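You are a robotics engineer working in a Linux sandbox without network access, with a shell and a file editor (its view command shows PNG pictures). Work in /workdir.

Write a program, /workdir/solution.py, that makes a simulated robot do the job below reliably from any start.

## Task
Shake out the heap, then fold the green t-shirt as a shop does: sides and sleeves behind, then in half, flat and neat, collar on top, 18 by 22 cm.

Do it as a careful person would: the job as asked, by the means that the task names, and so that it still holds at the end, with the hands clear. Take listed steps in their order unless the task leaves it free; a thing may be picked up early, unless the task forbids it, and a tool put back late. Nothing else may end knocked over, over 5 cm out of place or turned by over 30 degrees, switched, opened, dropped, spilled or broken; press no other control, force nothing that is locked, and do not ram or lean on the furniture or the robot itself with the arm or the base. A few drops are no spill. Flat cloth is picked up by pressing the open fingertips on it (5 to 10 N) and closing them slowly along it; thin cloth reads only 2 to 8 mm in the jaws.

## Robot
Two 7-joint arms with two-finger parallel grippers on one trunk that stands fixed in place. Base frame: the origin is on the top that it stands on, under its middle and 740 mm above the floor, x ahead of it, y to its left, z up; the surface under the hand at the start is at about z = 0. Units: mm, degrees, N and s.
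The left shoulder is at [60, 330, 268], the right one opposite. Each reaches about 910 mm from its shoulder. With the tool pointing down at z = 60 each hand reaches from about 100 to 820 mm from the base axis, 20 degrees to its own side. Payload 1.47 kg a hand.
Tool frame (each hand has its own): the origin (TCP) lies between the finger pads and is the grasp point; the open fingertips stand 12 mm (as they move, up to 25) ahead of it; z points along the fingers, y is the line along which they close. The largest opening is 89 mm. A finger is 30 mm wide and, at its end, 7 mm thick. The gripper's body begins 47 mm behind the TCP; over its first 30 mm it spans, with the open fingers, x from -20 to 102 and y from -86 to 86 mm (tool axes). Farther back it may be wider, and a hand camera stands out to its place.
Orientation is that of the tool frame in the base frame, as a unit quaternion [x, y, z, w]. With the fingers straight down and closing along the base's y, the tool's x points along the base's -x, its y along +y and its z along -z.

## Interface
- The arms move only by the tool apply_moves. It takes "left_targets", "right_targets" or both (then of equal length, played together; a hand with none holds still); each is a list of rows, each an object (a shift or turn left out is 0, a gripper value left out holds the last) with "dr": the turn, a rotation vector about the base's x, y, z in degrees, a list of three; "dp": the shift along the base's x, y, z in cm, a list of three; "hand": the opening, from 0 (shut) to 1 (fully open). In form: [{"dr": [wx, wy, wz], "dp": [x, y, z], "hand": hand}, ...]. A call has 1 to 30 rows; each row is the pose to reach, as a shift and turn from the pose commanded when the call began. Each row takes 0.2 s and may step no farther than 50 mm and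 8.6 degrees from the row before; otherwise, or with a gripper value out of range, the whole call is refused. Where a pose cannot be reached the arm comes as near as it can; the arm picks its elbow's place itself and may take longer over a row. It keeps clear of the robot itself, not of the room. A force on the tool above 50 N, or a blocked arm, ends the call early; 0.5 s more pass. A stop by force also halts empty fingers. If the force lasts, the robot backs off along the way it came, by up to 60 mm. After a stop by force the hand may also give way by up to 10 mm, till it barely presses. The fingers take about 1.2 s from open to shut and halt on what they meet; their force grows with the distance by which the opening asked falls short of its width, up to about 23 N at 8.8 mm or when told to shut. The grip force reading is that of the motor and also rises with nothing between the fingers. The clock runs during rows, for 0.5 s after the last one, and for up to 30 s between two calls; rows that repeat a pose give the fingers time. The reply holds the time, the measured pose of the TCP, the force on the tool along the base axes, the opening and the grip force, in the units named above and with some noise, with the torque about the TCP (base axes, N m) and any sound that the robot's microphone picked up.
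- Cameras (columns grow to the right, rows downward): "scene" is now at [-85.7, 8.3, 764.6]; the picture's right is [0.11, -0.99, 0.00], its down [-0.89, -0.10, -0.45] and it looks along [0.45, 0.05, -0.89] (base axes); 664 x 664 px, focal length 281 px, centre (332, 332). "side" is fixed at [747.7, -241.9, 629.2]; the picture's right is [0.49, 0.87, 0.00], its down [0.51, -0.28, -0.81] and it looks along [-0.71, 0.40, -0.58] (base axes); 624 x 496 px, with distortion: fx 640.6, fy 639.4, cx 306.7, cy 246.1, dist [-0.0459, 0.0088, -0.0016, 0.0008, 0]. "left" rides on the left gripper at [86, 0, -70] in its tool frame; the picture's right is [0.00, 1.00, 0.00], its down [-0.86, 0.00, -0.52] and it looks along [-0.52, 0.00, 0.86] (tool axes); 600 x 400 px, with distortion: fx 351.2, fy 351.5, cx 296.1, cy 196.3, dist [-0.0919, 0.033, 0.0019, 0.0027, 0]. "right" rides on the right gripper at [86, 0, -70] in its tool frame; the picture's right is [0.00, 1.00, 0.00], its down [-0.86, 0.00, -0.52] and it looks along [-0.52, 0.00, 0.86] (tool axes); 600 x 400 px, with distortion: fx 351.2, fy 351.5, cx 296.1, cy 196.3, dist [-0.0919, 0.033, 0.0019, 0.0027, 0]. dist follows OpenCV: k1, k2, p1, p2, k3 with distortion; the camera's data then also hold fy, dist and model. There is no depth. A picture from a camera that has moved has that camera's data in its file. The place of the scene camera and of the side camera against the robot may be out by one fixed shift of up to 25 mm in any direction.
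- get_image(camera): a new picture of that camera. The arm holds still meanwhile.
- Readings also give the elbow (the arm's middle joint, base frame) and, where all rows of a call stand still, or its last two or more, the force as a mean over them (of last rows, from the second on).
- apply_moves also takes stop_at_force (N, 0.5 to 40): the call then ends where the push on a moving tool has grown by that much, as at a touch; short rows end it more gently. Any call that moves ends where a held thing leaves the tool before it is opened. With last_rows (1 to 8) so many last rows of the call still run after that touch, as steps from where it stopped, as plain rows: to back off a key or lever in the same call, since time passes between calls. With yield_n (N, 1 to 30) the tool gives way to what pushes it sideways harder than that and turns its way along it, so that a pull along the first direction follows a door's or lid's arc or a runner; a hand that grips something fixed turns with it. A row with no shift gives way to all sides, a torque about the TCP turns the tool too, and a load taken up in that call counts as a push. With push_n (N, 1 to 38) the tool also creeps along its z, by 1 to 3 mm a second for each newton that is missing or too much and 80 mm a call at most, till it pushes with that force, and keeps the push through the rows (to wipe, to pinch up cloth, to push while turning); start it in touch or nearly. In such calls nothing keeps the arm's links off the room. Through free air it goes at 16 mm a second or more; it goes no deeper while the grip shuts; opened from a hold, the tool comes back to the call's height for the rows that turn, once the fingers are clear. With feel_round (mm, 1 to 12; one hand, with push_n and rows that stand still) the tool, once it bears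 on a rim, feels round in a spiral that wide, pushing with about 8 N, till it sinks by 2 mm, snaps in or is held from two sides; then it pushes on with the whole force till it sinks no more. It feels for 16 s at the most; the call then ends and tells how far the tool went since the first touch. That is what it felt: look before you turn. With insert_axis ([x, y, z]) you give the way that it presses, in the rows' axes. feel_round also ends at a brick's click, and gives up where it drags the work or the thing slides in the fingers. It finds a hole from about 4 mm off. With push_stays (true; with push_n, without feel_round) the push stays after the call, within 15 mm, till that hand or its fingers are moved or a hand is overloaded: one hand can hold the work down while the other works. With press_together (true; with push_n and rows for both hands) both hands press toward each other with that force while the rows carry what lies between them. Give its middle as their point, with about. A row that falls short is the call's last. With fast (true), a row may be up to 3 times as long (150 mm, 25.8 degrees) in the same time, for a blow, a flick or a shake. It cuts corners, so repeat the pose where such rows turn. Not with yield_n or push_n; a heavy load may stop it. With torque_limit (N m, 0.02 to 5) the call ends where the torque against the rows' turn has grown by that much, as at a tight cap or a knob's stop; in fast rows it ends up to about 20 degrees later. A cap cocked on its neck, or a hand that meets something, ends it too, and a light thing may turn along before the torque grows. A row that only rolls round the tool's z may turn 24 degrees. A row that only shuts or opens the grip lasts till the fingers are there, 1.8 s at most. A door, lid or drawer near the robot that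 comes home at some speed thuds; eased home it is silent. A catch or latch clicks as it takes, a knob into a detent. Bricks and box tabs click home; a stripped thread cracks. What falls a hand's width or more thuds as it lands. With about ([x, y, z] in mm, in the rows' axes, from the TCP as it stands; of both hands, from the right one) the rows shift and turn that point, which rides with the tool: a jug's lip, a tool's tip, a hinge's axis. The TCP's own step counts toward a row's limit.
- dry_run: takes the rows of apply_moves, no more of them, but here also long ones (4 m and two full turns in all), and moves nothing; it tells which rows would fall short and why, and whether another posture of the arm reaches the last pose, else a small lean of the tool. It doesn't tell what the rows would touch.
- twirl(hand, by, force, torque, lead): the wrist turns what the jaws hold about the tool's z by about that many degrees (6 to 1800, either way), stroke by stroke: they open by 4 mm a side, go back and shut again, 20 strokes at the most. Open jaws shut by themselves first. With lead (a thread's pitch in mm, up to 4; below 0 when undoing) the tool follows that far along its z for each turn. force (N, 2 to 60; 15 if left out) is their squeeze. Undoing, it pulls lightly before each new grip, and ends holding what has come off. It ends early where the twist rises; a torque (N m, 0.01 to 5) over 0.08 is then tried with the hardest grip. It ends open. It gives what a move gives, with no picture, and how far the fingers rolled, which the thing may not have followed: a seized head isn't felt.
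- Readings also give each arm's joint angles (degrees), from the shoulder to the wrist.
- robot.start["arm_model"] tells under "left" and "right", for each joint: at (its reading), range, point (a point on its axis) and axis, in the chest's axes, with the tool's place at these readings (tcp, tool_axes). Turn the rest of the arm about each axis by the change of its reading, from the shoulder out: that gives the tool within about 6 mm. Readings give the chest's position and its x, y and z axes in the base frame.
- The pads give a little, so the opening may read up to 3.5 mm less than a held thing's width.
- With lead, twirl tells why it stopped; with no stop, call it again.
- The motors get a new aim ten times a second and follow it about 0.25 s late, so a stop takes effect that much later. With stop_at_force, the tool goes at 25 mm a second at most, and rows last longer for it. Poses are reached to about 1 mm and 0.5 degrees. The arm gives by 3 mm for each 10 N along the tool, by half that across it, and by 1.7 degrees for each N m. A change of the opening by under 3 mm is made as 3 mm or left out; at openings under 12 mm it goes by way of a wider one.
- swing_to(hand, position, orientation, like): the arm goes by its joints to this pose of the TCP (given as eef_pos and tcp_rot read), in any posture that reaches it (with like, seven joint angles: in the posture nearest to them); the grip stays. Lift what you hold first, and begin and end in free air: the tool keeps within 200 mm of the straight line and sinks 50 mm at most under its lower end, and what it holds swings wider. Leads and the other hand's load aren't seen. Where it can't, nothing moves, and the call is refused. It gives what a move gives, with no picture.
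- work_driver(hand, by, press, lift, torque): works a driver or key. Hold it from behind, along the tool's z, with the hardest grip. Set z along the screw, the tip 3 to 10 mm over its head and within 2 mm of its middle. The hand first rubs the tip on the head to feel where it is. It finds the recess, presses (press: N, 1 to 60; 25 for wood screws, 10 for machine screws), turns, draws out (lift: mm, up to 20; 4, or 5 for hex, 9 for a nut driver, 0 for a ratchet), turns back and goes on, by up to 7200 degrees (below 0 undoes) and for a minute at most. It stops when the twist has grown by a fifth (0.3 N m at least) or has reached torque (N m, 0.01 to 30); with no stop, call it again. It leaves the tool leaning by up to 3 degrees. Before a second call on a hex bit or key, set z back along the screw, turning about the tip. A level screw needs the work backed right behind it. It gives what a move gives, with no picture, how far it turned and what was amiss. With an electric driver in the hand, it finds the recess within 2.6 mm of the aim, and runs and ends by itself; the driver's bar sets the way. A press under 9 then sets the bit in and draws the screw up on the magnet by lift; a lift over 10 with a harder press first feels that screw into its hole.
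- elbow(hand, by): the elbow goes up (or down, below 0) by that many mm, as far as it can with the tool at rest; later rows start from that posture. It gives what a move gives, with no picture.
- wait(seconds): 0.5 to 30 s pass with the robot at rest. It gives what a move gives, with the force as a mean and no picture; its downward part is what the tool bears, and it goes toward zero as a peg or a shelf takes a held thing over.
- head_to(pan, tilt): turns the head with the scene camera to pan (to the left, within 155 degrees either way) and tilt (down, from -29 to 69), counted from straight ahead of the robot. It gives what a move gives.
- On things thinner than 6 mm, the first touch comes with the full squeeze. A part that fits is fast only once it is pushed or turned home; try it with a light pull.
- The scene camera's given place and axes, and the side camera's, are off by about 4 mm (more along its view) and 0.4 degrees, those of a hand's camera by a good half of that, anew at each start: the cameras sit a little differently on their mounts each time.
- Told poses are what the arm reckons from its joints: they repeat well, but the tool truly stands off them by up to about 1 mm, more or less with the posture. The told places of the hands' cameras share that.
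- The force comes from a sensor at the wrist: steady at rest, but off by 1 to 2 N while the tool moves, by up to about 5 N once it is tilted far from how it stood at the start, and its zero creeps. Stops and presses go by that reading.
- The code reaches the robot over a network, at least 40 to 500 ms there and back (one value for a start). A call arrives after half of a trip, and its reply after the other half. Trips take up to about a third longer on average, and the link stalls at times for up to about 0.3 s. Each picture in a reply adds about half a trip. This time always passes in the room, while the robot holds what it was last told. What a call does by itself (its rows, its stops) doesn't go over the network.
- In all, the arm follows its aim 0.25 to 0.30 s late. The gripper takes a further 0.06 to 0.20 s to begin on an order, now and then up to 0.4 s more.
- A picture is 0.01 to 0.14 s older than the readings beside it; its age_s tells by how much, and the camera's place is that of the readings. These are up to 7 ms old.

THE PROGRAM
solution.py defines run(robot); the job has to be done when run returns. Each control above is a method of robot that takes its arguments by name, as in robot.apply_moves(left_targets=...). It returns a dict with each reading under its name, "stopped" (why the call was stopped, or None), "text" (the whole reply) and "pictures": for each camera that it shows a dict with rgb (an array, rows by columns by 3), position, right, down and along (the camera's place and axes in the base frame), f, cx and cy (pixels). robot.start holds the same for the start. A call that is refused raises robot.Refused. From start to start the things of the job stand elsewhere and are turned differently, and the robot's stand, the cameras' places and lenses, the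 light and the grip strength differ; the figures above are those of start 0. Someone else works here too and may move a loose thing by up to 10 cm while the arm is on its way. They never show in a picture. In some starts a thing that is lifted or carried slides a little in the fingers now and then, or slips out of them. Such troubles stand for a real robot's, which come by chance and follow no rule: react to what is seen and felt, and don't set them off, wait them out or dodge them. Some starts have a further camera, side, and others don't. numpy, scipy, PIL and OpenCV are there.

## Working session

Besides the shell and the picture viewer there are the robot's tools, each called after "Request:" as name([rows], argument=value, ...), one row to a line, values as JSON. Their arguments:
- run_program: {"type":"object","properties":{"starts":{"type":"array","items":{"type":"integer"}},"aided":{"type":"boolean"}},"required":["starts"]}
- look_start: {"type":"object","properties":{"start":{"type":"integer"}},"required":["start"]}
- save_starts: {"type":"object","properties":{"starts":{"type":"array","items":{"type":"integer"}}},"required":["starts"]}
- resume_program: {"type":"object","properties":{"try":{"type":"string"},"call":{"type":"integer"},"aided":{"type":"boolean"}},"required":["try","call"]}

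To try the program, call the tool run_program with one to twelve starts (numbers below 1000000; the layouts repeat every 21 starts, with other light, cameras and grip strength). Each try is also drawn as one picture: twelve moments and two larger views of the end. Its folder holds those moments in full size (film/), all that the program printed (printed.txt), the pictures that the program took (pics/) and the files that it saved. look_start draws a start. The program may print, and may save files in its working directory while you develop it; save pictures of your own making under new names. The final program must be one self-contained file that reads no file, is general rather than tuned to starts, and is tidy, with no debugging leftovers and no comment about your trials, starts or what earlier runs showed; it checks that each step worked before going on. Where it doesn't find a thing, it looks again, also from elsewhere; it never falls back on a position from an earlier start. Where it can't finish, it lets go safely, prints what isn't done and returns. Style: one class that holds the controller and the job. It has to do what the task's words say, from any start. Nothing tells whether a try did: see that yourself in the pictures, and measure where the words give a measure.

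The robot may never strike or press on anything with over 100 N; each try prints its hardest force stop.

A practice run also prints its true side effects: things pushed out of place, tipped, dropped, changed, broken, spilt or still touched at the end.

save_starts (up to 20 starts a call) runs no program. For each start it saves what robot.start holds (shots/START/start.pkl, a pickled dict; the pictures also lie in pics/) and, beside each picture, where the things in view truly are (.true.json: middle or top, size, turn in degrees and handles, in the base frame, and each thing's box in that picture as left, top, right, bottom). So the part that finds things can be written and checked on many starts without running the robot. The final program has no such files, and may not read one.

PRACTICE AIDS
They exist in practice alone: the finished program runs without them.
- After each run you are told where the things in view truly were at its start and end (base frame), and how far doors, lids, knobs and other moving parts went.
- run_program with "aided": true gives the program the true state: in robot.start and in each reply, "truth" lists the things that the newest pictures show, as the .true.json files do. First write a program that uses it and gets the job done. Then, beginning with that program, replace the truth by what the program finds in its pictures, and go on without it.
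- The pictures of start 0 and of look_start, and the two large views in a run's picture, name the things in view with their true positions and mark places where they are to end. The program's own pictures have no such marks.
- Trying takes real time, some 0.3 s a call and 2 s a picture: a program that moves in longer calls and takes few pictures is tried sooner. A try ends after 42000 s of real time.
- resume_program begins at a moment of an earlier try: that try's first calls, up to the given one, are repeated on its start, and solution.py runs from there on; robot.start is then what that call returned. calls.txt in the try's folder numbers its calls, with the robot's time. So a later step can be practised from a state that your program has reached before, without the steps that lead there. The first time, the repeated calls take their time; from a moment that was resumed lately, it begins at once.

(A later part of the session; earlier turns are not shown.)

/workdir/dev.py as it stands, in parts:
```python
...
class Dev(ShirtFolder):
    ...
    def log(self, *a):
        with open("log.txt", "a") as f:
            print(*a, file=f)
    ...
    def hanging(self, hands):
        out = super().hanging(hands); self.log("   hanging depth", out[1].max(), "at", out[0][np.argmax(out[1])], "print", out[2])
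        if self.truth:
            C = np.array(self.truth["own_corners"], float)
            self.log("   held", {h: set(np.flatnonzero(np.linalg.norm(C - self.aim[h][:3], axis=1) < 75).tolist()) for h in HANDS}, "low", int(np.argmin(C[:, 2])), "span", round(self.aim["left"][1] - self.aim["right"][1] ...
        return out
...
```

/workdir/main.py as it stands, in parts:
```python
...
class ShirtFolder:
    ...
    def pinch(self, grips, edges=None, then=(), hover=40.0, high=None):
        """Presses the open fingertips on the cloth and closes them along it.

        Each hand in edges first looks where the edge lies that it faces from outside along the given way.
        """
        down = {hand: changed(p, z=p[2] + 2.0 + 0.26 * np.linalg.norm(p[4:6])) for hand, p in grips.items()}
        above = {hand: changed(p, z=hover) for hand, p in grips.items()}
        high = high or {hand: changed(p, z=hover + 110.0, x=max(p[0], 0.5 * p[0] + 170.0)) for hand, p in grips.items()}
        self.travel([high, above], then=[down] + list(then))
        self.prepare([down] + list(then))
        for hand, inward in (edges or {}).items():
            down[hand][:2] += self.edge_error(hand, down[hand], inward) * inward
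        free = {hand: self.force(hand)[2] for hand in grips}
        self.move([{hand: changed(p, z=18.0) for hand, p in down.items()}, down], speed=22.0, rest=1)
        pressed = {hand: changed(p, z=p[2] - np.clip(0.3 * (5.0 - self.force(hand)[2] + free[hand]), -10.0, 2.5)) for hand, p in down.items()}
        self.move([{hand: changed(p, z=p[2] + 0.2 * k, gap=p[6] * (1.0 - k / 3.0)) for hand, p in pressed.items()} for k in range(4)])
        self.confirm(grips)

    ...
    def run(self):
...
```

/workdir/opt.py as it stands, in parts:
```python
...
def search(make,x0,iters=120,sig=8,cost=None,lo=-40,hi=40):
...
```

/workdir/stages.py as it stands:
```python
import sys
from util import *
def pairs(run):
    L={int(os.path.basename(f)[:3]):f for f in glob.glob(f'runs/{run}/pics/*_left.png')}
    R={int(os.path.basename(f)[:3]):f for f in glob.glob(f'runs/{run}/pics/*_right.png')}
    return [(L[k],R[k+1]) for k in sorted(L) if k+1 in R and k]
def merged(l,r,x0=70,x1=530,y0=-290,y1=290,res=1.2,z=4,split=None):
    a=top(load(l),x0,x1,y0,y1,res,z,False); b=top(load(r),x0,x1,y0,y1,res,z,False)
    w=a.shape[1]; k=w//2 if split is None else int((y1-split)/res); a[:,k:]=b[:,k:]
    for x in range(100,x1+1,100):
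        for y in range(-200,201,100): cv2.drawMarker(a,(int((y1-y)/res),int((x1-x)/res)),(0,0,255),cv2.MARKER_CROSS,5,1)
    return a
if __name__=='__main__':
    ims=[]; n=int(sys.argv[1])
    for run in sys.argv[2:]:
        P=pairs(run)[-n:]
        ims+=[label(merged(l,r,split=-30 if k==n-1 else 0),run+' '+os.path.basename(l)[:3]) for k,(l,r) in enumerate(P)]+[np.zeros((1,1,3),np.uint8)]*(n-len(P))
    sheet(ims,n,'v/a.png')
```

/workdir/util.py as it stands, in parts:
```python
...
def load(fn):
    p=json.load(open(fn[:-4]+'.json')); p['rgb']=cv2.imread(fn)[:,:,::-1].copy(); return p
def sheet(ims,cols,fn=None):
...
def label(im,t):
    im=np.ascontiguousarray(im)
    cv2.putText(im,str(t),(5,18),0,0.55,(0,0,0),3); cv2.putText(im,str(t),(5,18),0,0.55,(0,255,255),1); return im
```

Request:
run_program(starts=[106,107,109,110,112,115], aided=true)

```text
start 106: the program ran to its end; ended at 672 s after 301 calls; force stops 0; side effects: none; picture: runs/009_start106/film.png
truly, at the start (base frame, mm): green t-shirt middle [259.0, -51.0, 28.0], its own corners (two of the hem, then the upper outer ends) [[312.0, -89.0, 2.0], [315.0, 2.0, 2.0], [295.0, 38.0, 1.0], [272.0, -144.0, 1.0]], the middle of its top edge [172.0, 2.0, 2.0], 20% lying open
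truly, at the end (base frame, mm): green t-shirt middle [310.0, 28.0, 9.0], its own corners (two of the hem, then the upper outer ends) [[274.0, 238.0, 11.0], [333.0, 245.0, 13.0], [308.0, 14.0, 22.0], [288.0, -76.0, 20.0]], the middle of its top edge [319.0, -175.0, 2.0], 46% lying open
flat [325. 192.] [0.999 0.036] 2.2 16.0 0.0
Starting again: the right hand holds no cloth
flat [324. 187.] [0.999 0.044] 3.2 25.0 0.0
Starting again: the arms have too little room for a move
flat [322. 187.] [0.999 0.05 ] 3.2 25.0 0.0
one side [235. 187.] [1.    0.018] 2.8 12.0 edge -98
Starting again: the left hand holds no cloth
table end 459.0

start 107: the program ran to its end; ended at 404 s after 196 calls; force stops 0; side effects: none; picture: runs/009_start107/film.png
truly, at the start (base frame, mm): green t-shirt middle [175.0, 21.0, 28.0], its own corners (two of the hem, then the upper outer ends) [[110.0, 25.0, 2.0], [157.0, -54.0, 2.0], [193.0, -74.0, 1.0], [114.0, 92.0, 1.0]], the middle of its top edge [278.0, 23.0, 2.0], 20% lying open
truly, at the end (base frame, mm): green t-shirt middle [290.0, 53.0, 14.0], its own corners (two of the hem, then the upper outer ends) [[265.0, 59.0, 15.0], [289.0, 125.0, 8.0], [349.0, 196.0, 9.0], [372.0, 133.0, 25.0]], the middle of its top edge [240.0, -18.0, 22.0], 30% lying open
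Starting again: the right hand holds no cloth
flat [374. 201.] [ 0.991 -0.134] 21.1 63.0 0.0
one side [299. 204.] [ 0.989 -0.15 ] 25.4 79.0 edge -124
strip [278.41 -15.  ] [[ 0.99 -0.13]
 [-0.13 -0.99]] [198.83 479.41]
folded [279.15  88.  ] [[ 0.96 -0.27]
 [-0.27 -0.96]] [202.71 257.36] 0.0
table end 507.0

start 109: the program crashed; ended at 178 s after 103 calls; force stops 0; side effects: fair tee is still touched; picture: runs/009_start109/film.png
truly, at the start (base frame, mm): green t-shirt middle [234.0, -117.0, 28.0], its own corners (two of the hem, then the upper outer ends) [[292.0, -147.0, 2.0], [281.0, -56.0, 2.0], [257.0, -23.0, 1.0], [261.0, -206.0, 1.0]], the middle of its top edge [140.0, -77.0, 2.0], 20% lying open
truly, at the end (base frame, mm): green t-shirt middle [326.0, -22.0, 8.0], its own corners (two of the hem, then the upper outer ends) [[273.0, 200.0, 15.0], [385.0, 189.0, 17.0], [331.0, -119.0, 40.0], [313.0, -117.0, 14.0]], the middle of its top edge [335.0, -221.0, 2.0], 51% lying open
flat [336. 210.] [ 1.    -0.002] 2.6 29.0 0.0
one side [235. 212.] [ 1.    -0.006] 2.9 12.0 edge -91
strip [326.  -1.] [[ 1.  0.]
 [ 0. -1.]] [188. 434.]
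Starting again: the right hand holds no cloth
table end 459.0
Traceback (most recent call last):
  File "solution.py", line 789, in run
    self.fold()
    ~~~~~~~~~^^
  File "solution.py", line 777, in fold
    self.fold_in_half()
    ~~~~~~~~~~~~~~~~~^^
  File "solution.py", line 754, in fold_in_half
    self.pinch(grips, dict.fromkeys(HANDS, -axes[1]), steps, high={"left": changed(grips["left"], x=grips["left"][0] + 70.0, y=-150.0, z=120.0, lean=(14, 0))})
    ~~~~~~~~~~^^^^^^^^^^^^^^^^^^^^^^^^^^^^^^^^^^^^^^^^^^^^^^^^^^^^^^^^^^^^^^^^^^^^^^^^^^^^^^^^^^^^^^^^^^^^^^^^^^^^^^^^^^^^^^^^^^^^^^^^^^^^^^^^^^^^^^^^^^^^^^^^^
  File "solution.py", line 834, in pinch
    self.log("   pinch", {h: p.round().tolist() for h, p in grips.items()}); return super().pinch(grips, *a, **k)
                                                                                    ~~~~~~~~~~~~~^^^^^^^^^^^^^^^^
  File "solution.py", line 345, in pinch
    self.confirm(grips)
    ~~~~~~~~~~~~^^^^^^^
  File "solution.py", line 350, in confirm
    raise Trouble("the %s hand holds no cloth" % hand)
<run_path>.Trouble: the right hand holds no cloth

During handling of the above exception, another exception occurred:

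Traceback (most recent call last):
  File "solution.py", line 844, in run
    f.run()
    ~~~~~^^
  File "solution.py", line 793, in run
    self.put_down()
    ~~~~~~~~~~~~~^^
  File "solution.py", line 836, in put_down
    import sys; self.log("   TROUBLE", sys.exc_info()[1]); super().put_down()
                                                           ~~~~~~~~~~~~~~~~^^
  File "solution.py", line 370, in put_down
    self.withdraw(empty)
    ~~~~~~~~~~~~~^^^^^^^
  File "solution.py", line 316, in withdraw
    self.travel([up, {hand: self.look_pose(hand) for hand in hands}])
    ~~~~~~~~~~~^^^^^^^^^^^^^^^^^^^^^^^^^^^^^^^^^^^^^^^^^^^^^^^^^^^^^^
  File "solution.py", line 298, in travel
    self.move(route, speed, rest)
    ~~~~~~~~~^^^^^^^^^^^^^^^^^^^^
  File "solution.py", line 253, in move
    raise Trouble("the arms have too little room for a move")
<run_path>.Trouble: the arms have too little room for a move

start 110: the program crashed; ended at 331 s after 143 calls; force stops 0; side effects: none; picture: runs/009_start110/film.png
truly, at the start (base frame, mm): green t-shirt middle [273.0, -110.0, 28.0], its own corners (two of the hem, then the upper outer ends) [[334.0, -134.0, 2.0], [315.0, -44.0, 2.0], [287.0, -14.0, 1.0], [309.0, -196.0, 1.0]], the middle of its top edge [176.0, -80.0, 2.0], 20% lying open
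truly, at the end (base frame, mm): green t-shirt middle [318.0, -8.0, 8.0], its own corners (two of the hem, then the upper outer ends) [[298.0, 201.0, 14.0], [335.0, 213.0, 12.0], [324.0, -72.0, 12.0], [277.0, -115.0, 35.0]], the middle of its top edge [333.0, -200.0, 2.0], 50% lying open
flat [340. 214.] [ 1.    -0.031] 2.4 11.0 0.0
one side [230. 222.] [1.    0.016] 3.1 11.0 edge -95
strip [316.   8.] [[ 1.  0.]
 [ 0. -1.]] [184. 440.]
Starting again: the left hand holds no cloth
table end 457.0
Traceback (most recent call last):
  File "solution.py", line 789, in run
    self.fold()
    ~~~~~~~~~^^
  File "solution.py", line 777, in fold
    self.fold_in_half()
    ~~~~~~~~~~~~~~~~~^^
  File "solution.py", line 754, in fold_in_half
    self.pinch(grips, dict.fromkeys(HANDS, -axes[1]), steps, high={"left": changed(grips["left"], x=grips["left"][0] + 70.0, y=-150.0, z=120.0, lean=(14, 0))})
    ~~~~~~~~~~^^^^^^^^^^^^^^^^^^^^^^^^^^^^^^^^^^^^^^^^^^^^^^^^^^^^^^^^^^^^^^^^^^^^^^^^^^^^^^^^^^^^^^^^^^^^^^^^^^^^^^^^^^^^^^^^^^^^^^^^^^^^^^^^^^^^^^^^^^^^^^^^^
  File "solution.py", line 834, in pinch
    self.log("   pinch", {h: p.round().tolist() for h, p in grips.items()}); return super().pinch(grips, *a, **k)
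                                                                                    ~~~~~~~~~~~~~^^^^^^^^^^^^^^^^
  File "solution.py", line 345, in pinch
    self.confirm(grips)
    ~~~~~~~~~~~~^^^^^^^
  File "solution.py", line 350, in confirm
    raise Trouble("the %s hand holds no cloth" % hand)
<run_path>.Trouble: the left hand holds no cloth

During handling of the above exception, another exception occurred:

Traceback (most recent call last):
  File "solution.py", line 844, in run
    f.run()
    ~~~~~^^
  File "solution.py", line 793, in run
    self.put_down()
    ~~~~~~~~~~~~~^^
  File "solution.py", line 836, in put_down
    import sys; self.log("   TROUBLE", sys.exc_info()[1]); super().put_down()
                                                           ~~~~~~~~~~~~~~~~^^
  File "solution.py", line 374, in put_down
    self.withdraw(HANDS)
    ~~~~~~~~~~~~~^^^^^^^
  File "solution.py", line 316, in withdraw
    self.travel([up, {hand: self.look_pose(hand) for hand in hands}])
    ~~~~~~~~~~~^^^^^^^^^^^^^^^^^^^^^^^^^^^^^^^^^^^^^^^^^^^^^^^^^^^^^^
  File "solution.py", line 298, in travel
    self.move(route, speed, rest)
    ~~~~~~~~~^^^^^^^^^^^^^^^^^^^^
  File "solution.py", line 253, in move
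    raise Trouble("the arms have too little room for a move")
<run_path>.Trouble: the arms have too little room for a move

start 112: the program ran to its end; ended at 476 s after 203 calls; force stops 0; side effects: none; picture: runs/009_start112/film.png
truly, at the start (base frame, mm): green t-shirt middle [297.0, 26.0, 28.0], its own corners (two of the hem, then the upper outer ends) [[362.0, 16.0, 2.0], [323.0, 99.0, 2.0], [289.0, 122.0, 1.0], [351.0, -50.0, 1.0]], the middle of its top edge [196.0, 34.0, 2.0], 20% lying open
truly, at the end (base frame, mm): green t-shirt middle [405.0, -25.0, 9.0], its own corners (two of the hem, then the upper outer ends) [[231.0, 12.0, 3.0], [406.0, -203.0, 2.0], [309.0, -198.0, 6.0], [446.0, 154.0, 30.0]], the middle of its top edge [334.0, 62.0, 2.0], 47% lying open
flat [328. 211.] [ 0.997 -0.081] 6.5 43.0 0.0
Starting again: the right hand holds no cloth
Starting again: the left hand holds no cloth
Starting again: the arms have too little room for a move
table end 501.0

start 115: the program crashed; ended at 150 s after 66 calls; force stops 0; side effects: none; picture: runs/009_start115/film.png
truly, at the start (base frame, mm): green t-shirt middle [192.0, -43.0, 28.0], its own corners (two of the hem, then the upper outer ends) [[243.0, -85.0, 2.0], [252.0, 7.0, 2.0], [235.0, 44.0, 1.0], [199.0, -136.0, 1.0]], the middle of its top edge [109.0, 17.0, 2.0], 20% lying open
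truly, at the end (base frame, mm): green t-shirt middle [314.0, 97.0, 21.0], its own corners (two of the hem, then the upper outer ends) [[331.0, 104.0, 3.0], [307.0, -3.0, 9.0], [178.0, 210.0, 16.0], [462.0, 199.0, 9.0]], the middle of its top edge [294.0, 35.0, 21.0], 27% lying open
flat [341. 221.] [1.   0.03] 64.9 244.0 0.0
table end 501.0
Traceback (most recent call last):
  File "solution.py", line 844, in run
    f.run()
    ~~~~~^^
  File "solution.py", line 789, in run
    self.fold()
    ~~~~~~~~~^^
  File "solution.py", line 768, in fold
    origin = self.fold_side(-1.0, origin, axes, -WIDTH / 2.0, np.clip(self.table_end - 260.0, 238.0, 260.0))
  File "solution.py", line 699, in fold_side
    spots[hand] = np.array([side * np.median([(side * own[np.abs(own[:, 1] - up - d) < 2.0, 0]).max() for d in (-8.0, 0.0, 8.0)]), up])
                                              ~~~~~~~~~~~~~~~~~~~~~~~~~~~~~~~~~~~~~~~~~~~~~~~~~~~~~^^
ValueError: zero-size array to reduction operation maximum which has no identity
```

```bash
cd /workdir; for r in 106 107 109 110 112 115; do echo == $r; grep -E "held|TROUBLE|edge_error|hanging|   hem \(" runs/009_start$r/log.txt | cut -c1-110 | sed 's/^ *//' | tr '\n' ';' | sed 's/edge_error/ee/g; s/hanging depth/d/g; s/array//g' ; echo; done
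```

```text
== 106
d 318.0 at 78.0 print 603.0;held {'left': {2}, 'right': {3}} low 1 span 461;hem (([226.47099602,  90.47099602]), ([ 262.42640687, -220.42640687]), ([0.99337884, 0.11488;hem (([226.61313165,  88.61313165]), ([ 263.01219331, -211.01219331]), ([0.99270175, 0.12059;ee left -1.0;ee right -1.0;d 471.0 at 54.0 print 11556.0;held {'left': {1}, 'right': {0}} low 2 span 282;ee left 0.0;TROUBLE the right hand holds no cloth;d 324.0 at -42.0 print 45.0;held {'left': {0, 1}, 'right': set()} low 3 span 391;d 399.0 at 105.0 print 4257.0;held {'left': {0, 1}, 'right': {3}} low 2 span 338;d 366.0 at 141.0 print 162.0;held {'left': {2}, 'right': {3}} low 0 span 464;hem (([288.35324702, 144.35324702]), ([ 292.38477631, -164.38477631]), ([0.99991475, 0.01305;hem (([289.52124856, 141.52124856]), ([ 292.04163056, -160.04163056]), ([0.99996508, 0.00835;ee left -4.0;ee right -3.0;d 474.0 at 51.0 print 13194.0;held {'left': {1}, 'right': {0}} low 3 span 282;ee left 2.0;TROUBLE the arms have too little room for a move;d 336.0 at 78.0 print 144.0;held {'left': {1}, 'right': set()} low 0 span 451;d 315.0 at 150.0 print 3141.0;held {'left': {0}, 'right': set()} low 2 span 369;d 288.0 at -81.0 print 36.0;held {'left': {0}, 'right': {2}} low 3 span 464;d 447.0 at -57.0 print 7749.0;held {'left': {0}, 'right': {3}} low 2 span 296;d 336.0 at 162.0 print 693.0;held {'left': {2}, 'right': {3}} low 0 span 412;hem (([293.66695552, 177.66695552]), ([ 264., -134.]), ([ 0.99550018, -0.09475968]));hem (([293.78827586, 175.78827586]), ([ 266., -130.]), ([ 0.99589634, -0.09050132]));ee left -3.0;ee right -4.0;d 480.0 at -24.0 print 12924.0;held {'left': {1}, 'right': {0}} low 2 span 282;ee left 2.0;ee left 0.0;TROUBLE the left hand holds no cloth;
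== 107
TROUBLE the right hand holds no cloth;d 273.0 at 126.0 print 1242.0;held {'left': set(), 'right': {1}} low 3 span 351;d 231.0 at -126.0 print 117.0;held {'left': {3}, 'right': {1}} low 2 span 456;d 384.0 at -48.0 print 9189.0;held {'left': {3}, 'right': set()} low 1 span 283;d 297.0 at 156.0 print 126.0;held {'left': {1}, 'right': set()} low 0 span 356;d 339.0 at -156.0 print 9036.0;held {'left': {1}, 'right': {0}} low 3 span 286;d 405.0 at 6.0 print 162.0;held {'left': {3}, 'right': {0}} low 2 span 365;hem (([186.35977695,  40.35977695]), ([ 369.75526727, -204.        ]), ([0.79980254, 0.60026;hem (([186.40140751,  36.40140751]), ([ 369.75526727, -204.        ]), ([0.79512727, 0.60644;ee left -14.0;ee right -10.0;d 402.0 at 45.0 print 7299.0;held {'left': {2}, 'right': {1}} low 3 span 282;ee left -6.0;ee left -4.0;ee right 0.0;ee left -8.0;ee right -11.0;
== 109
d 285.0 at 90.0 print 963.0;held {'left': {2}, 'right': {3}} low 1 span 436;hem (([218.        , 119.83766184]), ([ 237.81980515, -189.81980515]), ([0.99795792, 0.06387;hem (([228.4781387, 124.4781387]), ([ 236.60660172, -182.60660172]), ([0.99964986, 0.0264605;ee left -4.0;ee right -11.0;d 408.0 at 39.0 print 10683.0;held {'left': {1}, 'right': {0}} low 2 span 282;ee left -4.0;ee left -1.0;ee left -1.0;ee right -9.0;TROUBLE the right hand holds no cloth;
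== 110
d 195.0 at 6.0 print 1431.0;held {'left': {1, 2}, 'right': {3}} low 0 span 444;d 507.0 at -66.0 print 7929.0;held {'left': {0}, 'right': {3}} low 2 span 325;d 318.0 at 39.0 print 81.0;held {'left': {0}, 'right': {2}} low 3 span 464;d 360.0 at 135.0 print 297.0;held {'left': {3}, 'right': {2}} low 1 span 464;hem (([259.48318933, 167.48318933]), ([ 252.82842712, -150.82842712]), ([ 0.99978153, -0.020;hem (([261.36186899, 165.36186899]), ([ 252.82842712, -150.82842712]), ([ 0.99963601, -0.026;ee left -7.0;ee right 0.0;d 462.0 at -6.0 print 549.0;held {'left': {0}, 'right': {1}} low 2 span 282;ee left 2.0;ee left -1.0;ee left -3.0;ee right -5.0;TROUBLE the left hand holds no cloth;
== 112
d 294.0 at -132.0 print 9468.0;held {'left': {2}, 'right': {0}} low 3 span 464;d 282.0 at 105.0 print 27.0;held {'left': {2}, 'right': {3}} low 0 span 464;hem (([209.32023843, 153.32023843]), ([ 222.627417, -162.627417]), ([0.9991142 , 0.04208099];hem (([208.        , 151.95541085]), ([ 221.67766953, -155.67766953]), ([0.99901307, 0.04441;ee left 1.0;ee right -2.0;d 369.0 at -33.0 print 9846.0;held {'left': {1}, 'right': {0}} low 2 span 282;ee left 6.0;TROUBLE the right hand holds no cloth;d 216.0 at 105.0 print 63.0;held {'left': {1}, 'right': set()} low 0 span 453;d 270.0 at 120.0 print 63.0;held {'left': {0}, 'right': set()} low 1 span 429;d 183.0 at -33.0 print 27.0;held {'left': {1}, 'right': set()} low 0 span 452;d 384.0 at -63.0 print 189.0;held {'left': {1}, 'right': {2}} low 3 span 343;d 315.0 at 123.0 print 2493.0;held {'left': {3}, 'right': {2}} low 0 span 385;hem (([ 202.28427125, -112.28427125]), ([182., 188.]), ([0.99772626, 0.06739664]));hem (([186.        , 181.89653634]), ([ 202.04163056, -110.04163056]), ([0.99849373, 0.05486;ee left 6.0;ee right 1.0;TROUBLE the left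 hand holds no cloth;d 222.0 at 6.0 print 27.0;held {'left': {3}, 'right': set()} low 0 span 374;hem (([230.        ,  13.99913345]), ([446.66608897, 194.        ]), ([ 0.63902252, -0.76918;hem (([445.48318933, 193.48318933]), ([230.,  14.]), ([ 0.64000312, -0.76837231]));TROUBLE the arms have too little room for a move;
== 115
d 186.0 at -36.0 print 675.0;held {'left': {1, 2}, 'right': {3}} low 0 span 414;d 342.0 at -114.0 print 495.0;held {'left': {1, 2}, 'right': {0}} low 3 span 277;hem (([423.84715036, 143.84715036]), ([216., -84.]), ([ 0.73878767, -0.67393826]));hem (([425.50400461, 145.50400461]), ([218., -82.]), ([ 0.73883637, -0.67388487]));ee left 10.0;ee right -5.0;d 303.0 at 63.0 print 729.0;held {'left': {2}, 'right': {3}} low 0 span 282;
```

```bash
cd /workdir && cat > stages2.py <<'E'
import sys
from util import *
from stages import merged
def surveys(run):
    L={int(os.path.basename(f)[:3]):f for f in glob.glob(f'runs/{run}/pics/*_left.png')}
    R={int(os.path.basename(f)[:3]):f for f in glob.glob(f'runs/{run}/pics/*_right.png')}
    hi=lambda f: json.load(open(f[:-4]+'.json'))['position'][2]>480
    return [(L[k],R[k+1]) for k in sorted(L) if k+1 in R and k and hi(L[k]) and hi(R[k+1])]
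if __name__=='__main__':
    ims=[]; cols=int(sys.argv[1]); res=float(sys.argv[2])
    for a in sys.argv[3:]:
        run,*sl=a.split(':'); P=surveys(run)
        if sl: P=[P[int(k)] for k in sl[0].split(',')]
        ims+=[label(merged(l,r,res=res,split=0),run[4:]+' '+os.path.basename(l)[:3]) for l,r in P]
    sheet(ims,cols,'v/a.png')
E
python3 stages2.py 6 1.75 009_start106 009_start109 009_start110 009_start112
```

```text
(no output)
```

View /workdir/v/a.png

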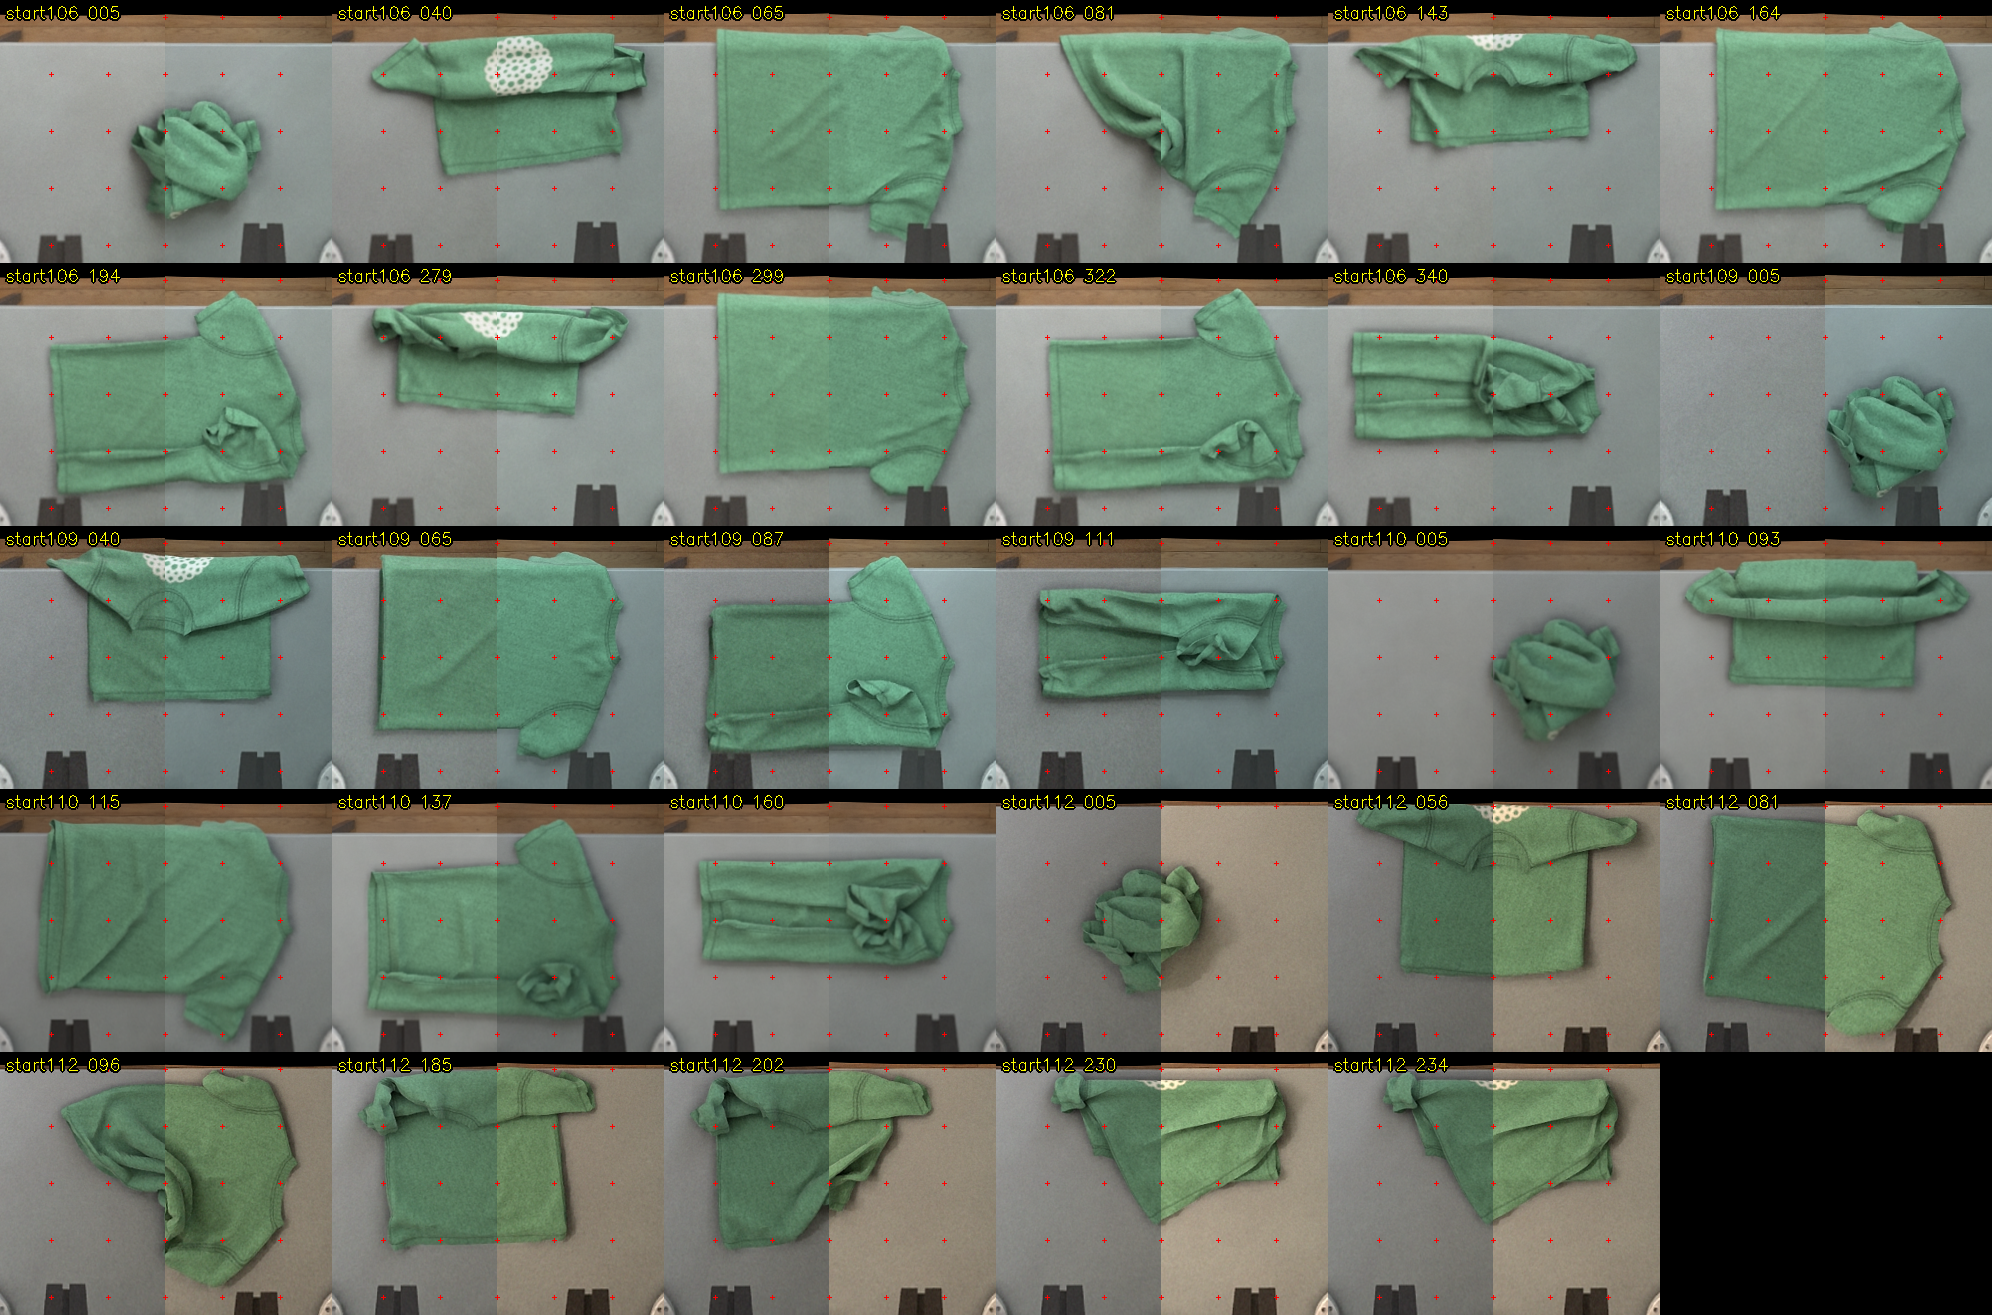

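```bash
cd /workdir && for r in 106 107 109 110 112; do echo == $r; grep -B4 "TROUBLE" runs/009_start$r/log.txt | grep -v truth | cut -c1-210 | sed 's/ el\[[^]]*\]//g'; done; cat > close.py <<'E'
import sys
from util import *
ims=[]; cols=int(sys.argv[1])
for a in sys.argv[2:]:
    run,rng,cam=a.split(':'); lo,hi=map(int,rng.split('-'))
    for f in sorted(glob.glob(f'runs/{run}/pics/*.png')):
        k=int(os.path.basename(f)[:3]); c=os.path.basename(f)[4:-4]
        if lo<=k<=hi and c[0] in cam and c in('left','right'):
            p=load(f)
            if p['position'][2]<400: ims.append(label(cv2.resize(p['rgb'][40:400,60:540,::-1],(330,248),interpolation=cv2.INTER_AREA),run[9:]+' %d%s'%(k,c[0])))
sheet(ims,cols,'v/a.png')
E
python3 close.py 6 009_start110:116-170:r 009_start109:66-125:r
```

```text
== 106
   edge_error left 0.0
pinch          apply real 53 t 128.2   l [171, 172, 5, -88, 0, -11] F[0.1, -0.1, 1.9] w21.2 r [136, -146, 5, 92, 0, 9] F[0.4, 0.6, 2.3] w20.9
pinch          apply real 194 t 130.8   l [172, 172, 4, -88, 0, -11] F[0.3, 0.3, 4.1] w2.3 r [136, -146, 5, 92, 0, 9] F[-0.1, 0.0, 1.2] w0.3
   TROUBLE the right hand holds no cloth
--
prepare        swing real 4 t 352.2   l [237, 174, 53, -88, 20, 0] F[0.4, -0.1, -0.2] w20.3 r [297, -126, 57, 92, 20, 0] F[0.1, 0.2, -0.1] w20.3
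prepare        swing real 4 t 353.9   l [237, 174, 53, -88, 20, 0] F[0.4, -0.2, -0.2] w20.3 r [297, -126, 57, 92, 20, 0] F[0.1, 0.2, -0.1] w20.3
prepare        swing real 3 t 355.4   l [237, 174, 53, -88, 20, 0] F[0.3, -0.2, -0.2] w20.3 r [297, -126, 57, 92, 20, 0] F[0.1, 0.0, -0.1] w20.3
prepare        swing real 4 t 357.1   l [237, 174, 53, -88, 20, 0] F[0.4, -0.1, -0.2] w20.3 r [297, -126, 57, 92, 20, 0] F[0.2, 0.2, 0.0] w20.3
   TROUBLE the arms have too little room for a move
--
pinch          apply real 223 t 651.5   l [391, 175, 3, -89, 0, 0] F[-0.4, 0.1, 2.8] w0.9 r [440, -116, 2, 91, 0, 0] F[0.0, 0.1, 2.7] w2.0
fold_side      apply real 93 t 653.2   l [472, 177, 9, -89, 0, 0] F[-0.4, 0.0, -0.2] w0.3 r [521, -114, 10, 91, -16, 0] F[-0.3, 0.2, 0.1] w2.0
fold_side      apply real 118 t 657.6   l [326, 175, 13, -89, -12, -8] F[-0.4, -0.3, 0.6] w0.3 r [286, -119, 17, 91, -12, 8] F[0.3, 0.2, 0.2] w2.0
   TROUBLE the left hand holds no cloth
== 107
   pinch {'right': [121.0, -68.0, 0.0, 37.0, 0.0, 0.0, 38.0]}
pinch          apply real 8 t 16.2   l [450, 310, 330, 0, 0, 0] F[-0.5, -0.2, -0.1] w0.0 r [121, -67, 86, 37, 4, 3] F[0.3, -0.2, -0.6] w37.4
pinch          apply real 66 t 19.0   l [450, 310, 330, 0, 0, 0] F[-0.4, -0.1, 0.1] w0.0 r [121, -68, 2, 37, 0, 0] F[0.4, 0.5, -0.5] w37.4
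pinch          apply real 99 t 22.3   l [450, 310, 330, 0, 0, 0] F[-0.6, -0.1, 0.0] w0.0 r [121, -68, 1, 37, 0, 0] F[0.4, 0.1, -0.5] w0.7
   TROUBLE the right hand holds no cloth
== 109
   edge_error right -9.0
pinch          apply real 47 t 168.1   l [394, -206, 6, 0, 8, 0] F[0.3, 0.2, 1.5] w33.6 r [261, -196, 6, 180, 8, 0] F[-0.7, -0.7, 3.2] w33.6
pinch          apply real 431 t 175.2   l [395, -206, 6, 0, 8, 0] F[0.6, 0.5, 2.8] w2.0 r [261, -196, 6, 180, 8, 0] F[-0.2, 1.0, 3.6] w0.8
   TROUBLE the right hand holds no cloth
== 110
   edge_error right -5.0
pinch          apply real 60 t 313.5   l [386, -199, 6, 0, 8, 0] F[0.0, -0.7, 1.4] w28.4 r [250, -189, 6, 180, 8, 0] F[-0.7, 0.5, 2.0] w27.7
pinch          apply real 492 t 326.3   l [384, -199, 5, 0, 8, 0] F[0.6, -0.4, 1.0] w0.0 r [250, -189, 6, 180, 8, 0] F[-0.4, 1.1, 1.3] w0.4
   TROUBLE the left hand holds no cloth
== 112
   edge_error left 6.0
pinch          apply real 73 t 152.3   l [178, 198, 8, -95, -2, -20] F[-0.3, 1.1, 5.2] w20.7 r [113, -62, 5, 85, 0, 0] F[0.3, -1.3, 7.6] w20.3
pinch          apply real 526 t 160.0   l [178, 198, 8, -95, -2, -20] F[0.2, 0.1, 3.3] w4.0 r [113, -62, 4, 85, 0, 0] F[1.0, 0.5, 3.2] w0.0
   TROUBLE the right hand holds no cloth
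--
   edge_error right 1.0
pinch          apply real 15 t 384.7   l [199, 164, 5, -87, 0, -7] F[-0.4, 0.4, 5.0] w21.3 r [209, -91, 4, 93, 0, 0] F[0.2, -0.8, 5.7] w22.4
pinch          apply real 135 t 391.9   l [198, 165, 4, -87, 1, -7] F[0.3, 0.1, 0.9] w0.0 r [208, -91, 4, 93, 0, 0] F[1.0, 0.8, 3.3] w2.5
   TROUBLE the left hand holds no cloth
--
   hem (array([445.48318933, 193.48318933]), array([230.,  14.]), array([ 0.64000312, -0.76837231]))
   pinch {'left': [435.0, 178.0, 0.0, -140.0, 0.0, 0.0, 22.0], 'right': [247.0, 22.0, 0.0, 40.0, 0.0, 0.0, 22.0]}
   TROUBLE the arms have too little room for a move
```

View /workdir/v/a.png

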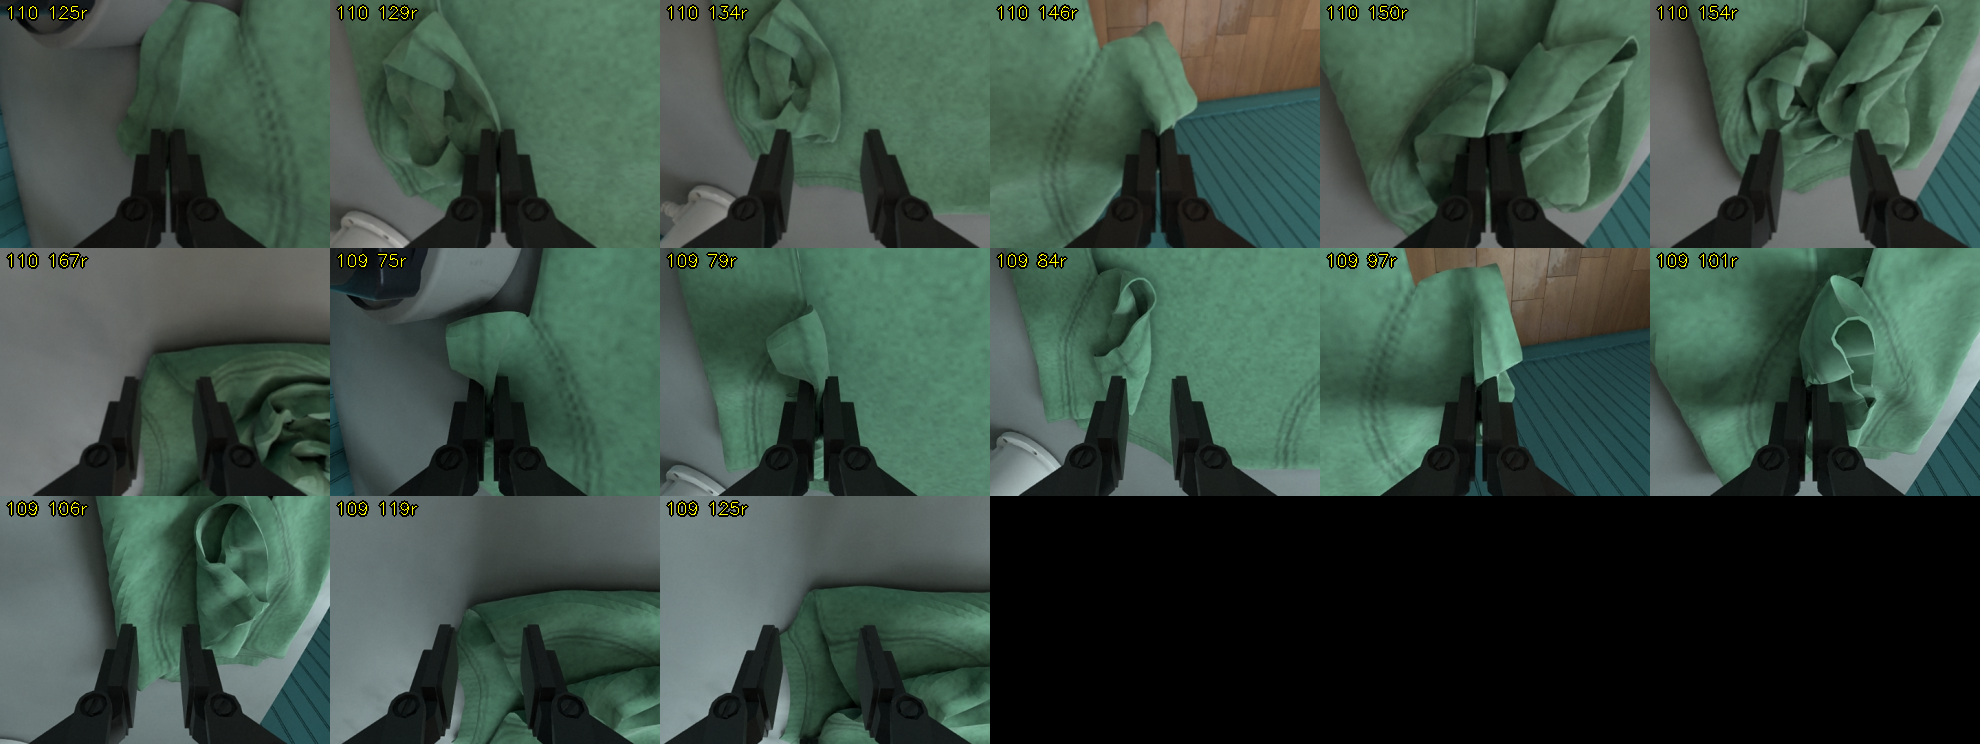

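```bash
cd /workdir && cat > pin.py <<'E'
import re,sys,glob
for run in sys.argv[1:]:
    L=[l for l in open(f'runs/{run}/log.txt')]; out=[]
    def parse(l):
        t=float(re.search(r' t ([\d.]+)',l).group(1)); H={}
        for h,p,F,w in re.findall(r' ([lr]) (\[[^\]]*\]) F(\[[^\]]*\]) w([-\d.]+)',l): H[h]=(eval(p),eval(F),float(w))
        return t,H
    C=[(k,)+parse(l) for k,l in enumerate(L) if ' real ' in l]
    for (k0,t0,a),(k1,t1,b),(k2,t2,c) in zip(C,C[1:],C[2:]+C[-1:]):
        hs=[h for h in 'lr' if a[h][2]>12 and b[h][2]<9 and b[h][0][2]<16]
        if hs: out.append('%5.0f %4.1fs '%(t0,t1-t0)+' | '.join('%s gap%2.0f z%d F%4.1f>%4.1f w%.1f>%.1f%s'%(h,a[h][2],a[h][0][2],a[h][1][2],b[h][1][2],b[h][2],c[h][2],' MISS' if b[h][2]<1 else '') for h in hs))
    print(run); print('\n'.join(out))
E
python3 pin.py 009_start106 009_start107 009_start109 009_start110 009_start112 009_start115
```

```text
009_start106
   17  6.9s r gap39 z5 F11.6> 6.9 w2.9>2.3
   41  7.6s l gap39 z5 F 8.6> 3.7 w2.9>2.0
   88  7.2s l gap22 z3 F 4.2> 3.4 w2.0>1.7 | r gap22 z3 F 3.2> 3.2 w2.0>2.0
  128  2.6s l gap21 z5 F 1.9> 4.1 w2.3>2.3 | r gap21 z5 F 2.3> 1.2 w0.3>39.7 MISS
  154  3.6s r gap38 z3 F 0.7> 2.8 w3.2>3.2
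  176  7.0s l gap39 z3 F 6.9> 6.6 w4.9>4.3
  209  7.5s r gap38 z2 F 2.3> 4.3 w4.3>4.3
  245  7.6s l gap38 z2 F 2.2> 2.8 w3.2>2.9
  290  7.4s l gap22 z3 F 4.3> 3.5 w2.0>2.0 | r gap22 z3 F 2.5> 3.1 w2.0>2.0
  331  6.9s l gap21 z5 F 4.2> 1.8 w2.3>2.3 | r gap20 z5 F 3.6> 3.4 w6.4>3.2
  374  7.7s l gap38 z3 F 2.8> 3.0 w4.3>4.1
  401  3.6s r gap38 z3 F 3.6> 5.3 w4.1>3.5
  430  7.3s l gap38 z3 F 2.1> 2.4 w3.2>3.2
  466  7.4s r gap38 z3 F 1.0> 2.8 w4.1>3.5
  501  7.5s r gap38 z3 F 2.5> 3.3 w4.9>4.3
  536  2.7s l gap38 z3 F 2.7> 4.2 w4.3>4.3
  576  7.0s l gap22 z3 F 3.5> 3.4 w2.0>2.0 | r gap22 z3 F 4.0> 2.9 w2.0>2.0
  618  2.8s l gap20 z6 F 4.3> 1.0 w2.3>2.0 | r gap21 z5 F 5.4> 3.2 w2.0>2.0
  644  7.2s l gap20 z3 F 3.9> 2.8 w0.9>0.3 MISS | r gap20 z3 F 2.2> 2.7 w2.0>2.0
009_start107
   19  3.3s r gap37 z2 F-0.5>-0.5 w0.7>40.0 MISS
   38  3.2s l gap38 z7 F13.7> 7.3 w4.3>3.6
   62  3.0s r gap38 z4 F 7.6> 8.2 w3.6>3.6
   94  7.4s l gap38 z3 F 2.1> 3.2 w3.2>3.2
  128  7.8s r gap37 z2 F 1.0> 3.0 w2.5>2.5
  163  3.6s l gap38 z4 F 5.6> 6.9 w2.9>2.9
  195  7.4s r gap38 z2 F 1.1> 2.1 w2.9>2.9
  228  7.5s l gap37 z3 F 2.0> 4.0 w2.9>2.9
  272  7.1s l gap28 z4 F 5.6> 3.8 w2.9>2.9 | r gap28 z3 F 2.6> 2.5 w2.2>1.4
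  316  2.9s l gap26 z5 F 2.7> 0.4 w1.4>1.4 | r gap26 z3 F 4.1> 1.3 w2.9>2.5
  339  3.2s l gap26 z3 F 3.7> 3.4 w2.5>2.5 | r gap26 z3 F 2.9> 2.7 w1.4>1.4
  376  7.6s l gap28 z6 F 1.9> 2.9 w1.4>1.4 | r gap28 z6 F 2.4> 2.9 w3.2>2.9
009_start109
   16  7.3s r gap39 z6 F11.2> 7.6 w2.4>2.4
   41  7.2s l gap39 z3 F 5.8> 5.3 w4.1>3.6
   82  3.5s l gap32 z3 F 3.2> 3.0 w2.8>2.8 | r gap32 z3 F 1.9> 3.6 w2.8>2.8
  116  3.6s l gap32 z6 F 0.9> 2.4 w2.4>2.4 | r gap32 z4 F 5.6> 3.8 w4.3>4.3
  138  7.3s l gap32 z4 F 5.8> 3.6 w2.4>2.4 | r gap32 z3 F 1.7> 3.0 w3.2>3.2
  168  7.1s l gap34 z6 F 1.5> 2.8 w2.0>2.0 | r gap34 z6 F 3.2> 3.6 w0.8>39.6 MISS
009_start110
   21  7.4s r gap39 z6 F12.8> 5.6 w2.9>2.5
   48  3.6s l gap38 z5 F 9.8> 6.9 w3.6>3.6
   80  7.9s l gap38 z3 F 5.1> 4.9 w2.9>2.2
  117  7.4s r gap38 z3 F 3.6> 4.8 w3.6>3.6
  158 12.0s l gap38 z3 F 0.5> 2.8 w3.2>2.9
  209  7.2s l gap28 z3 F 3.5> 3.1 w8.6>2.5 | r gap28 z3 F 2.6> 2.9 w2.5>2.5
  252  2.6s l gap26 z8 F 3.4> 4.5 w2.5>2.5 | r gap26 z3 F 4.7> 3.4 w2.2>2.2
  277  3.0s l gap26 z3 F 2.6> 2.3 w2.5>2.5 | r gap26 z3 F 2.8> 2.0 w2.2>2.2
  314 12.8s l gap28 z6 F 1.4> 1.0 w0.0>40.0 MISS | r gap28 z6 F 2.0> 1.3 w0.4>40.3 MISS
009_start112
   17 11.9s l gap38 z3 F 4.7> 3.9 w3.6>3.2
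   45  7.3s r gap38 z3 F 0.9> 4.1 w2.9>2.9
   76  2.9s r gap38 z2 F 1.4> 2.8 w2.5>2.5
  116  2.5s l gap22 z3 F 5.2> 4.0 w2.1>2.1 | r gap22 z4 F 6.3> 3.5 w2.5>2.5
  152  7.7s l gap21 z8 F 5.2> 3.3 w4.0>4.0 | r gap20 z5 F 7.6> 3.2 w0.0>40.1 MISS
  183  3.2s l gap38 z2 F 1.0> 2.9 w3.6>3.6
  203  7.8s r gap38 z4 F 6.0> 4.6 w4.4>4.0
  240 11.8s l gap38 z2 F 1.3> 3.2 w2.9>2.9
  277  7.4s l gap38 z1 F 3.2> 3.5 w3.6>3.6
  312  3.0s r gap38 z2 F 2.2> 2.7 w2.9>2.9
  341  7.4s l gap38 z4 F 0.5> 2.7 w4.8>4.4
  385  7.2s l gap21 z5 F 5.0> 0.9 w0.0>40.1 MISS | r gap22 z4 F 5.7> 3.3 w2.5>2.5
  413  3.6s l gap39 z5 F 7.9> 5.4 w4.4>3.6
  436  7.3s r gap39 z4 F 6.4> 8.2 w4.8>4.4
009_start115
   18  2.9s r gap39 z6 F11.6> 6.5 w2.4>2.4
   38  7.3s l gap38 z3 F 6.1> 5.7 w4.3>4.1
   72  7.4s r gap38 z3 F 4.3> 4.5 w4.1>3.6
  115  7.4s l gap28 z7 F 7.5> 6.6 w6.0>2.0 | r gap28 z3 F 5.6> 3.7 w2.8>2.4
```

```bash
cd /workdir && grep -l push_n *.py runs/*/solution.py | tr '\n' ' '; grep -n -B3 -A6 "push_n" runs/005_start1/solution.py | head -50; sed -n 50,62p runs/009_start109/calls.txt; grep -n -E "^(fold|withdraw|lay_out)" runs/009_start109/log.txt | cut -c1-60 | sed -n 1,14p; ls runs/009_start109/pics | sed -n 10,22p | tr '\n' ' '
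```

```text
core.py exp2.py runs/005_start0/solution.py runs/005_start1/solution.py runs/005_start2/solution.py runs/005_start21/solution.py runs/005_start22/solution.py runs/005_start23/solution.py runs/005_start24/solution.py runs/005_start3/solution.py runs/006_start0/solution.py runs/006_start1/solution.py runs/006_start13/solution.py runs/006_start14/solution.py runs/006_start7/solution.py runs/006_start8/solution.py runs/007_start0/solution.py runs/007_start12/solution.py runs/007_start13/solution.py runs/007_start15/solution.py runs/007_start3/solution.py runs/007_start8/solution.py 51-        if k==0:
52-            c.move(**{h:([380,sg*220,40],R,1)})
53-            c.move(**{h:([380,sg*220,0],R,1)},stop_at_force=4)
54:            c.move(**{h:(None,None,0.5)},push_n=6,hold=5)
55:            c.move(**{h:(None,None,0.0)},push_n=6,hold=5)
56-        if k==1:
57-            p=[350,sg*200,300];R=yaw(-sg*90)
58-            q,ok=c.arm[h].ik([20,-10,10,120,0,70,110],np.array(p),R.as_matrix(),10,60);print(q,ok)
59-            c.swing(h,p,R,q); print(c.st['text'])
60-        if k==2:
61-            t=time.time();c.st=robot.elbow(hand=h,by=-30);c.rep('elbow',[h],t);print(c.st['text'])
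50 109.9 s get_image
51 110.2 s get_image
52 114.1 s apply_moves
53 114.3 s get_image
54 115.8 s apply_moves
55 119.4 s apply_moves
56 121.0 s apply_moves
57 121.1 s get_image
58 121.3 s get_image
59 121.5 s get_image
60 125.3 s apply_moves
61 125.4 s get_image
62 125.6 s get_image
3:withdraw       apply real 7 t 9.8   l [430, 170, 429, 0, 0
15:withdraw       apply real 61 t 37.4   l [430, 171, 430, 0
31:withdraw       apply real 52 t 69.0   l [431, 171, 428, 0
35:withdraw       apply real 23 t 74.2   l [431, 171, 429, 0
52:lay_out        apply real 20 t 93.0   l [380, 141, 470, -
57:lay_out        apply real 74 t 98.6   l [480, -265, 445, 
58:lay_out        apply real 120 t 102.8   l [465, 180, 6, -
60:lay_out        apply real 19 t 107.2   l [483, 150, 300, 
61:withdraw       apply real 9 t 109.8   l [429, 170, 430, 0
70:fold_side      apply real 172 t 121.0   l [91, 193, 11, -
72:fold_side      apply real 337 t 125.3   l [182, 193, 14, 
76:withdraw       apply real 10 t 131.3   l [430, 169, 430, 
85:fold_side      apply real 136 t 146.6   l [466, 193, 10, 
87:fold_side      apply real 208 t 150.0   l [366, 193, 14, 
005_left.png 006_right.json 006_right.png 019_left.json 019_left.png 030_scene.json 030_scene.png 036_left.json 036_left.png 040_left.json 040_left.png 041_right.json 041_right.png 
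```

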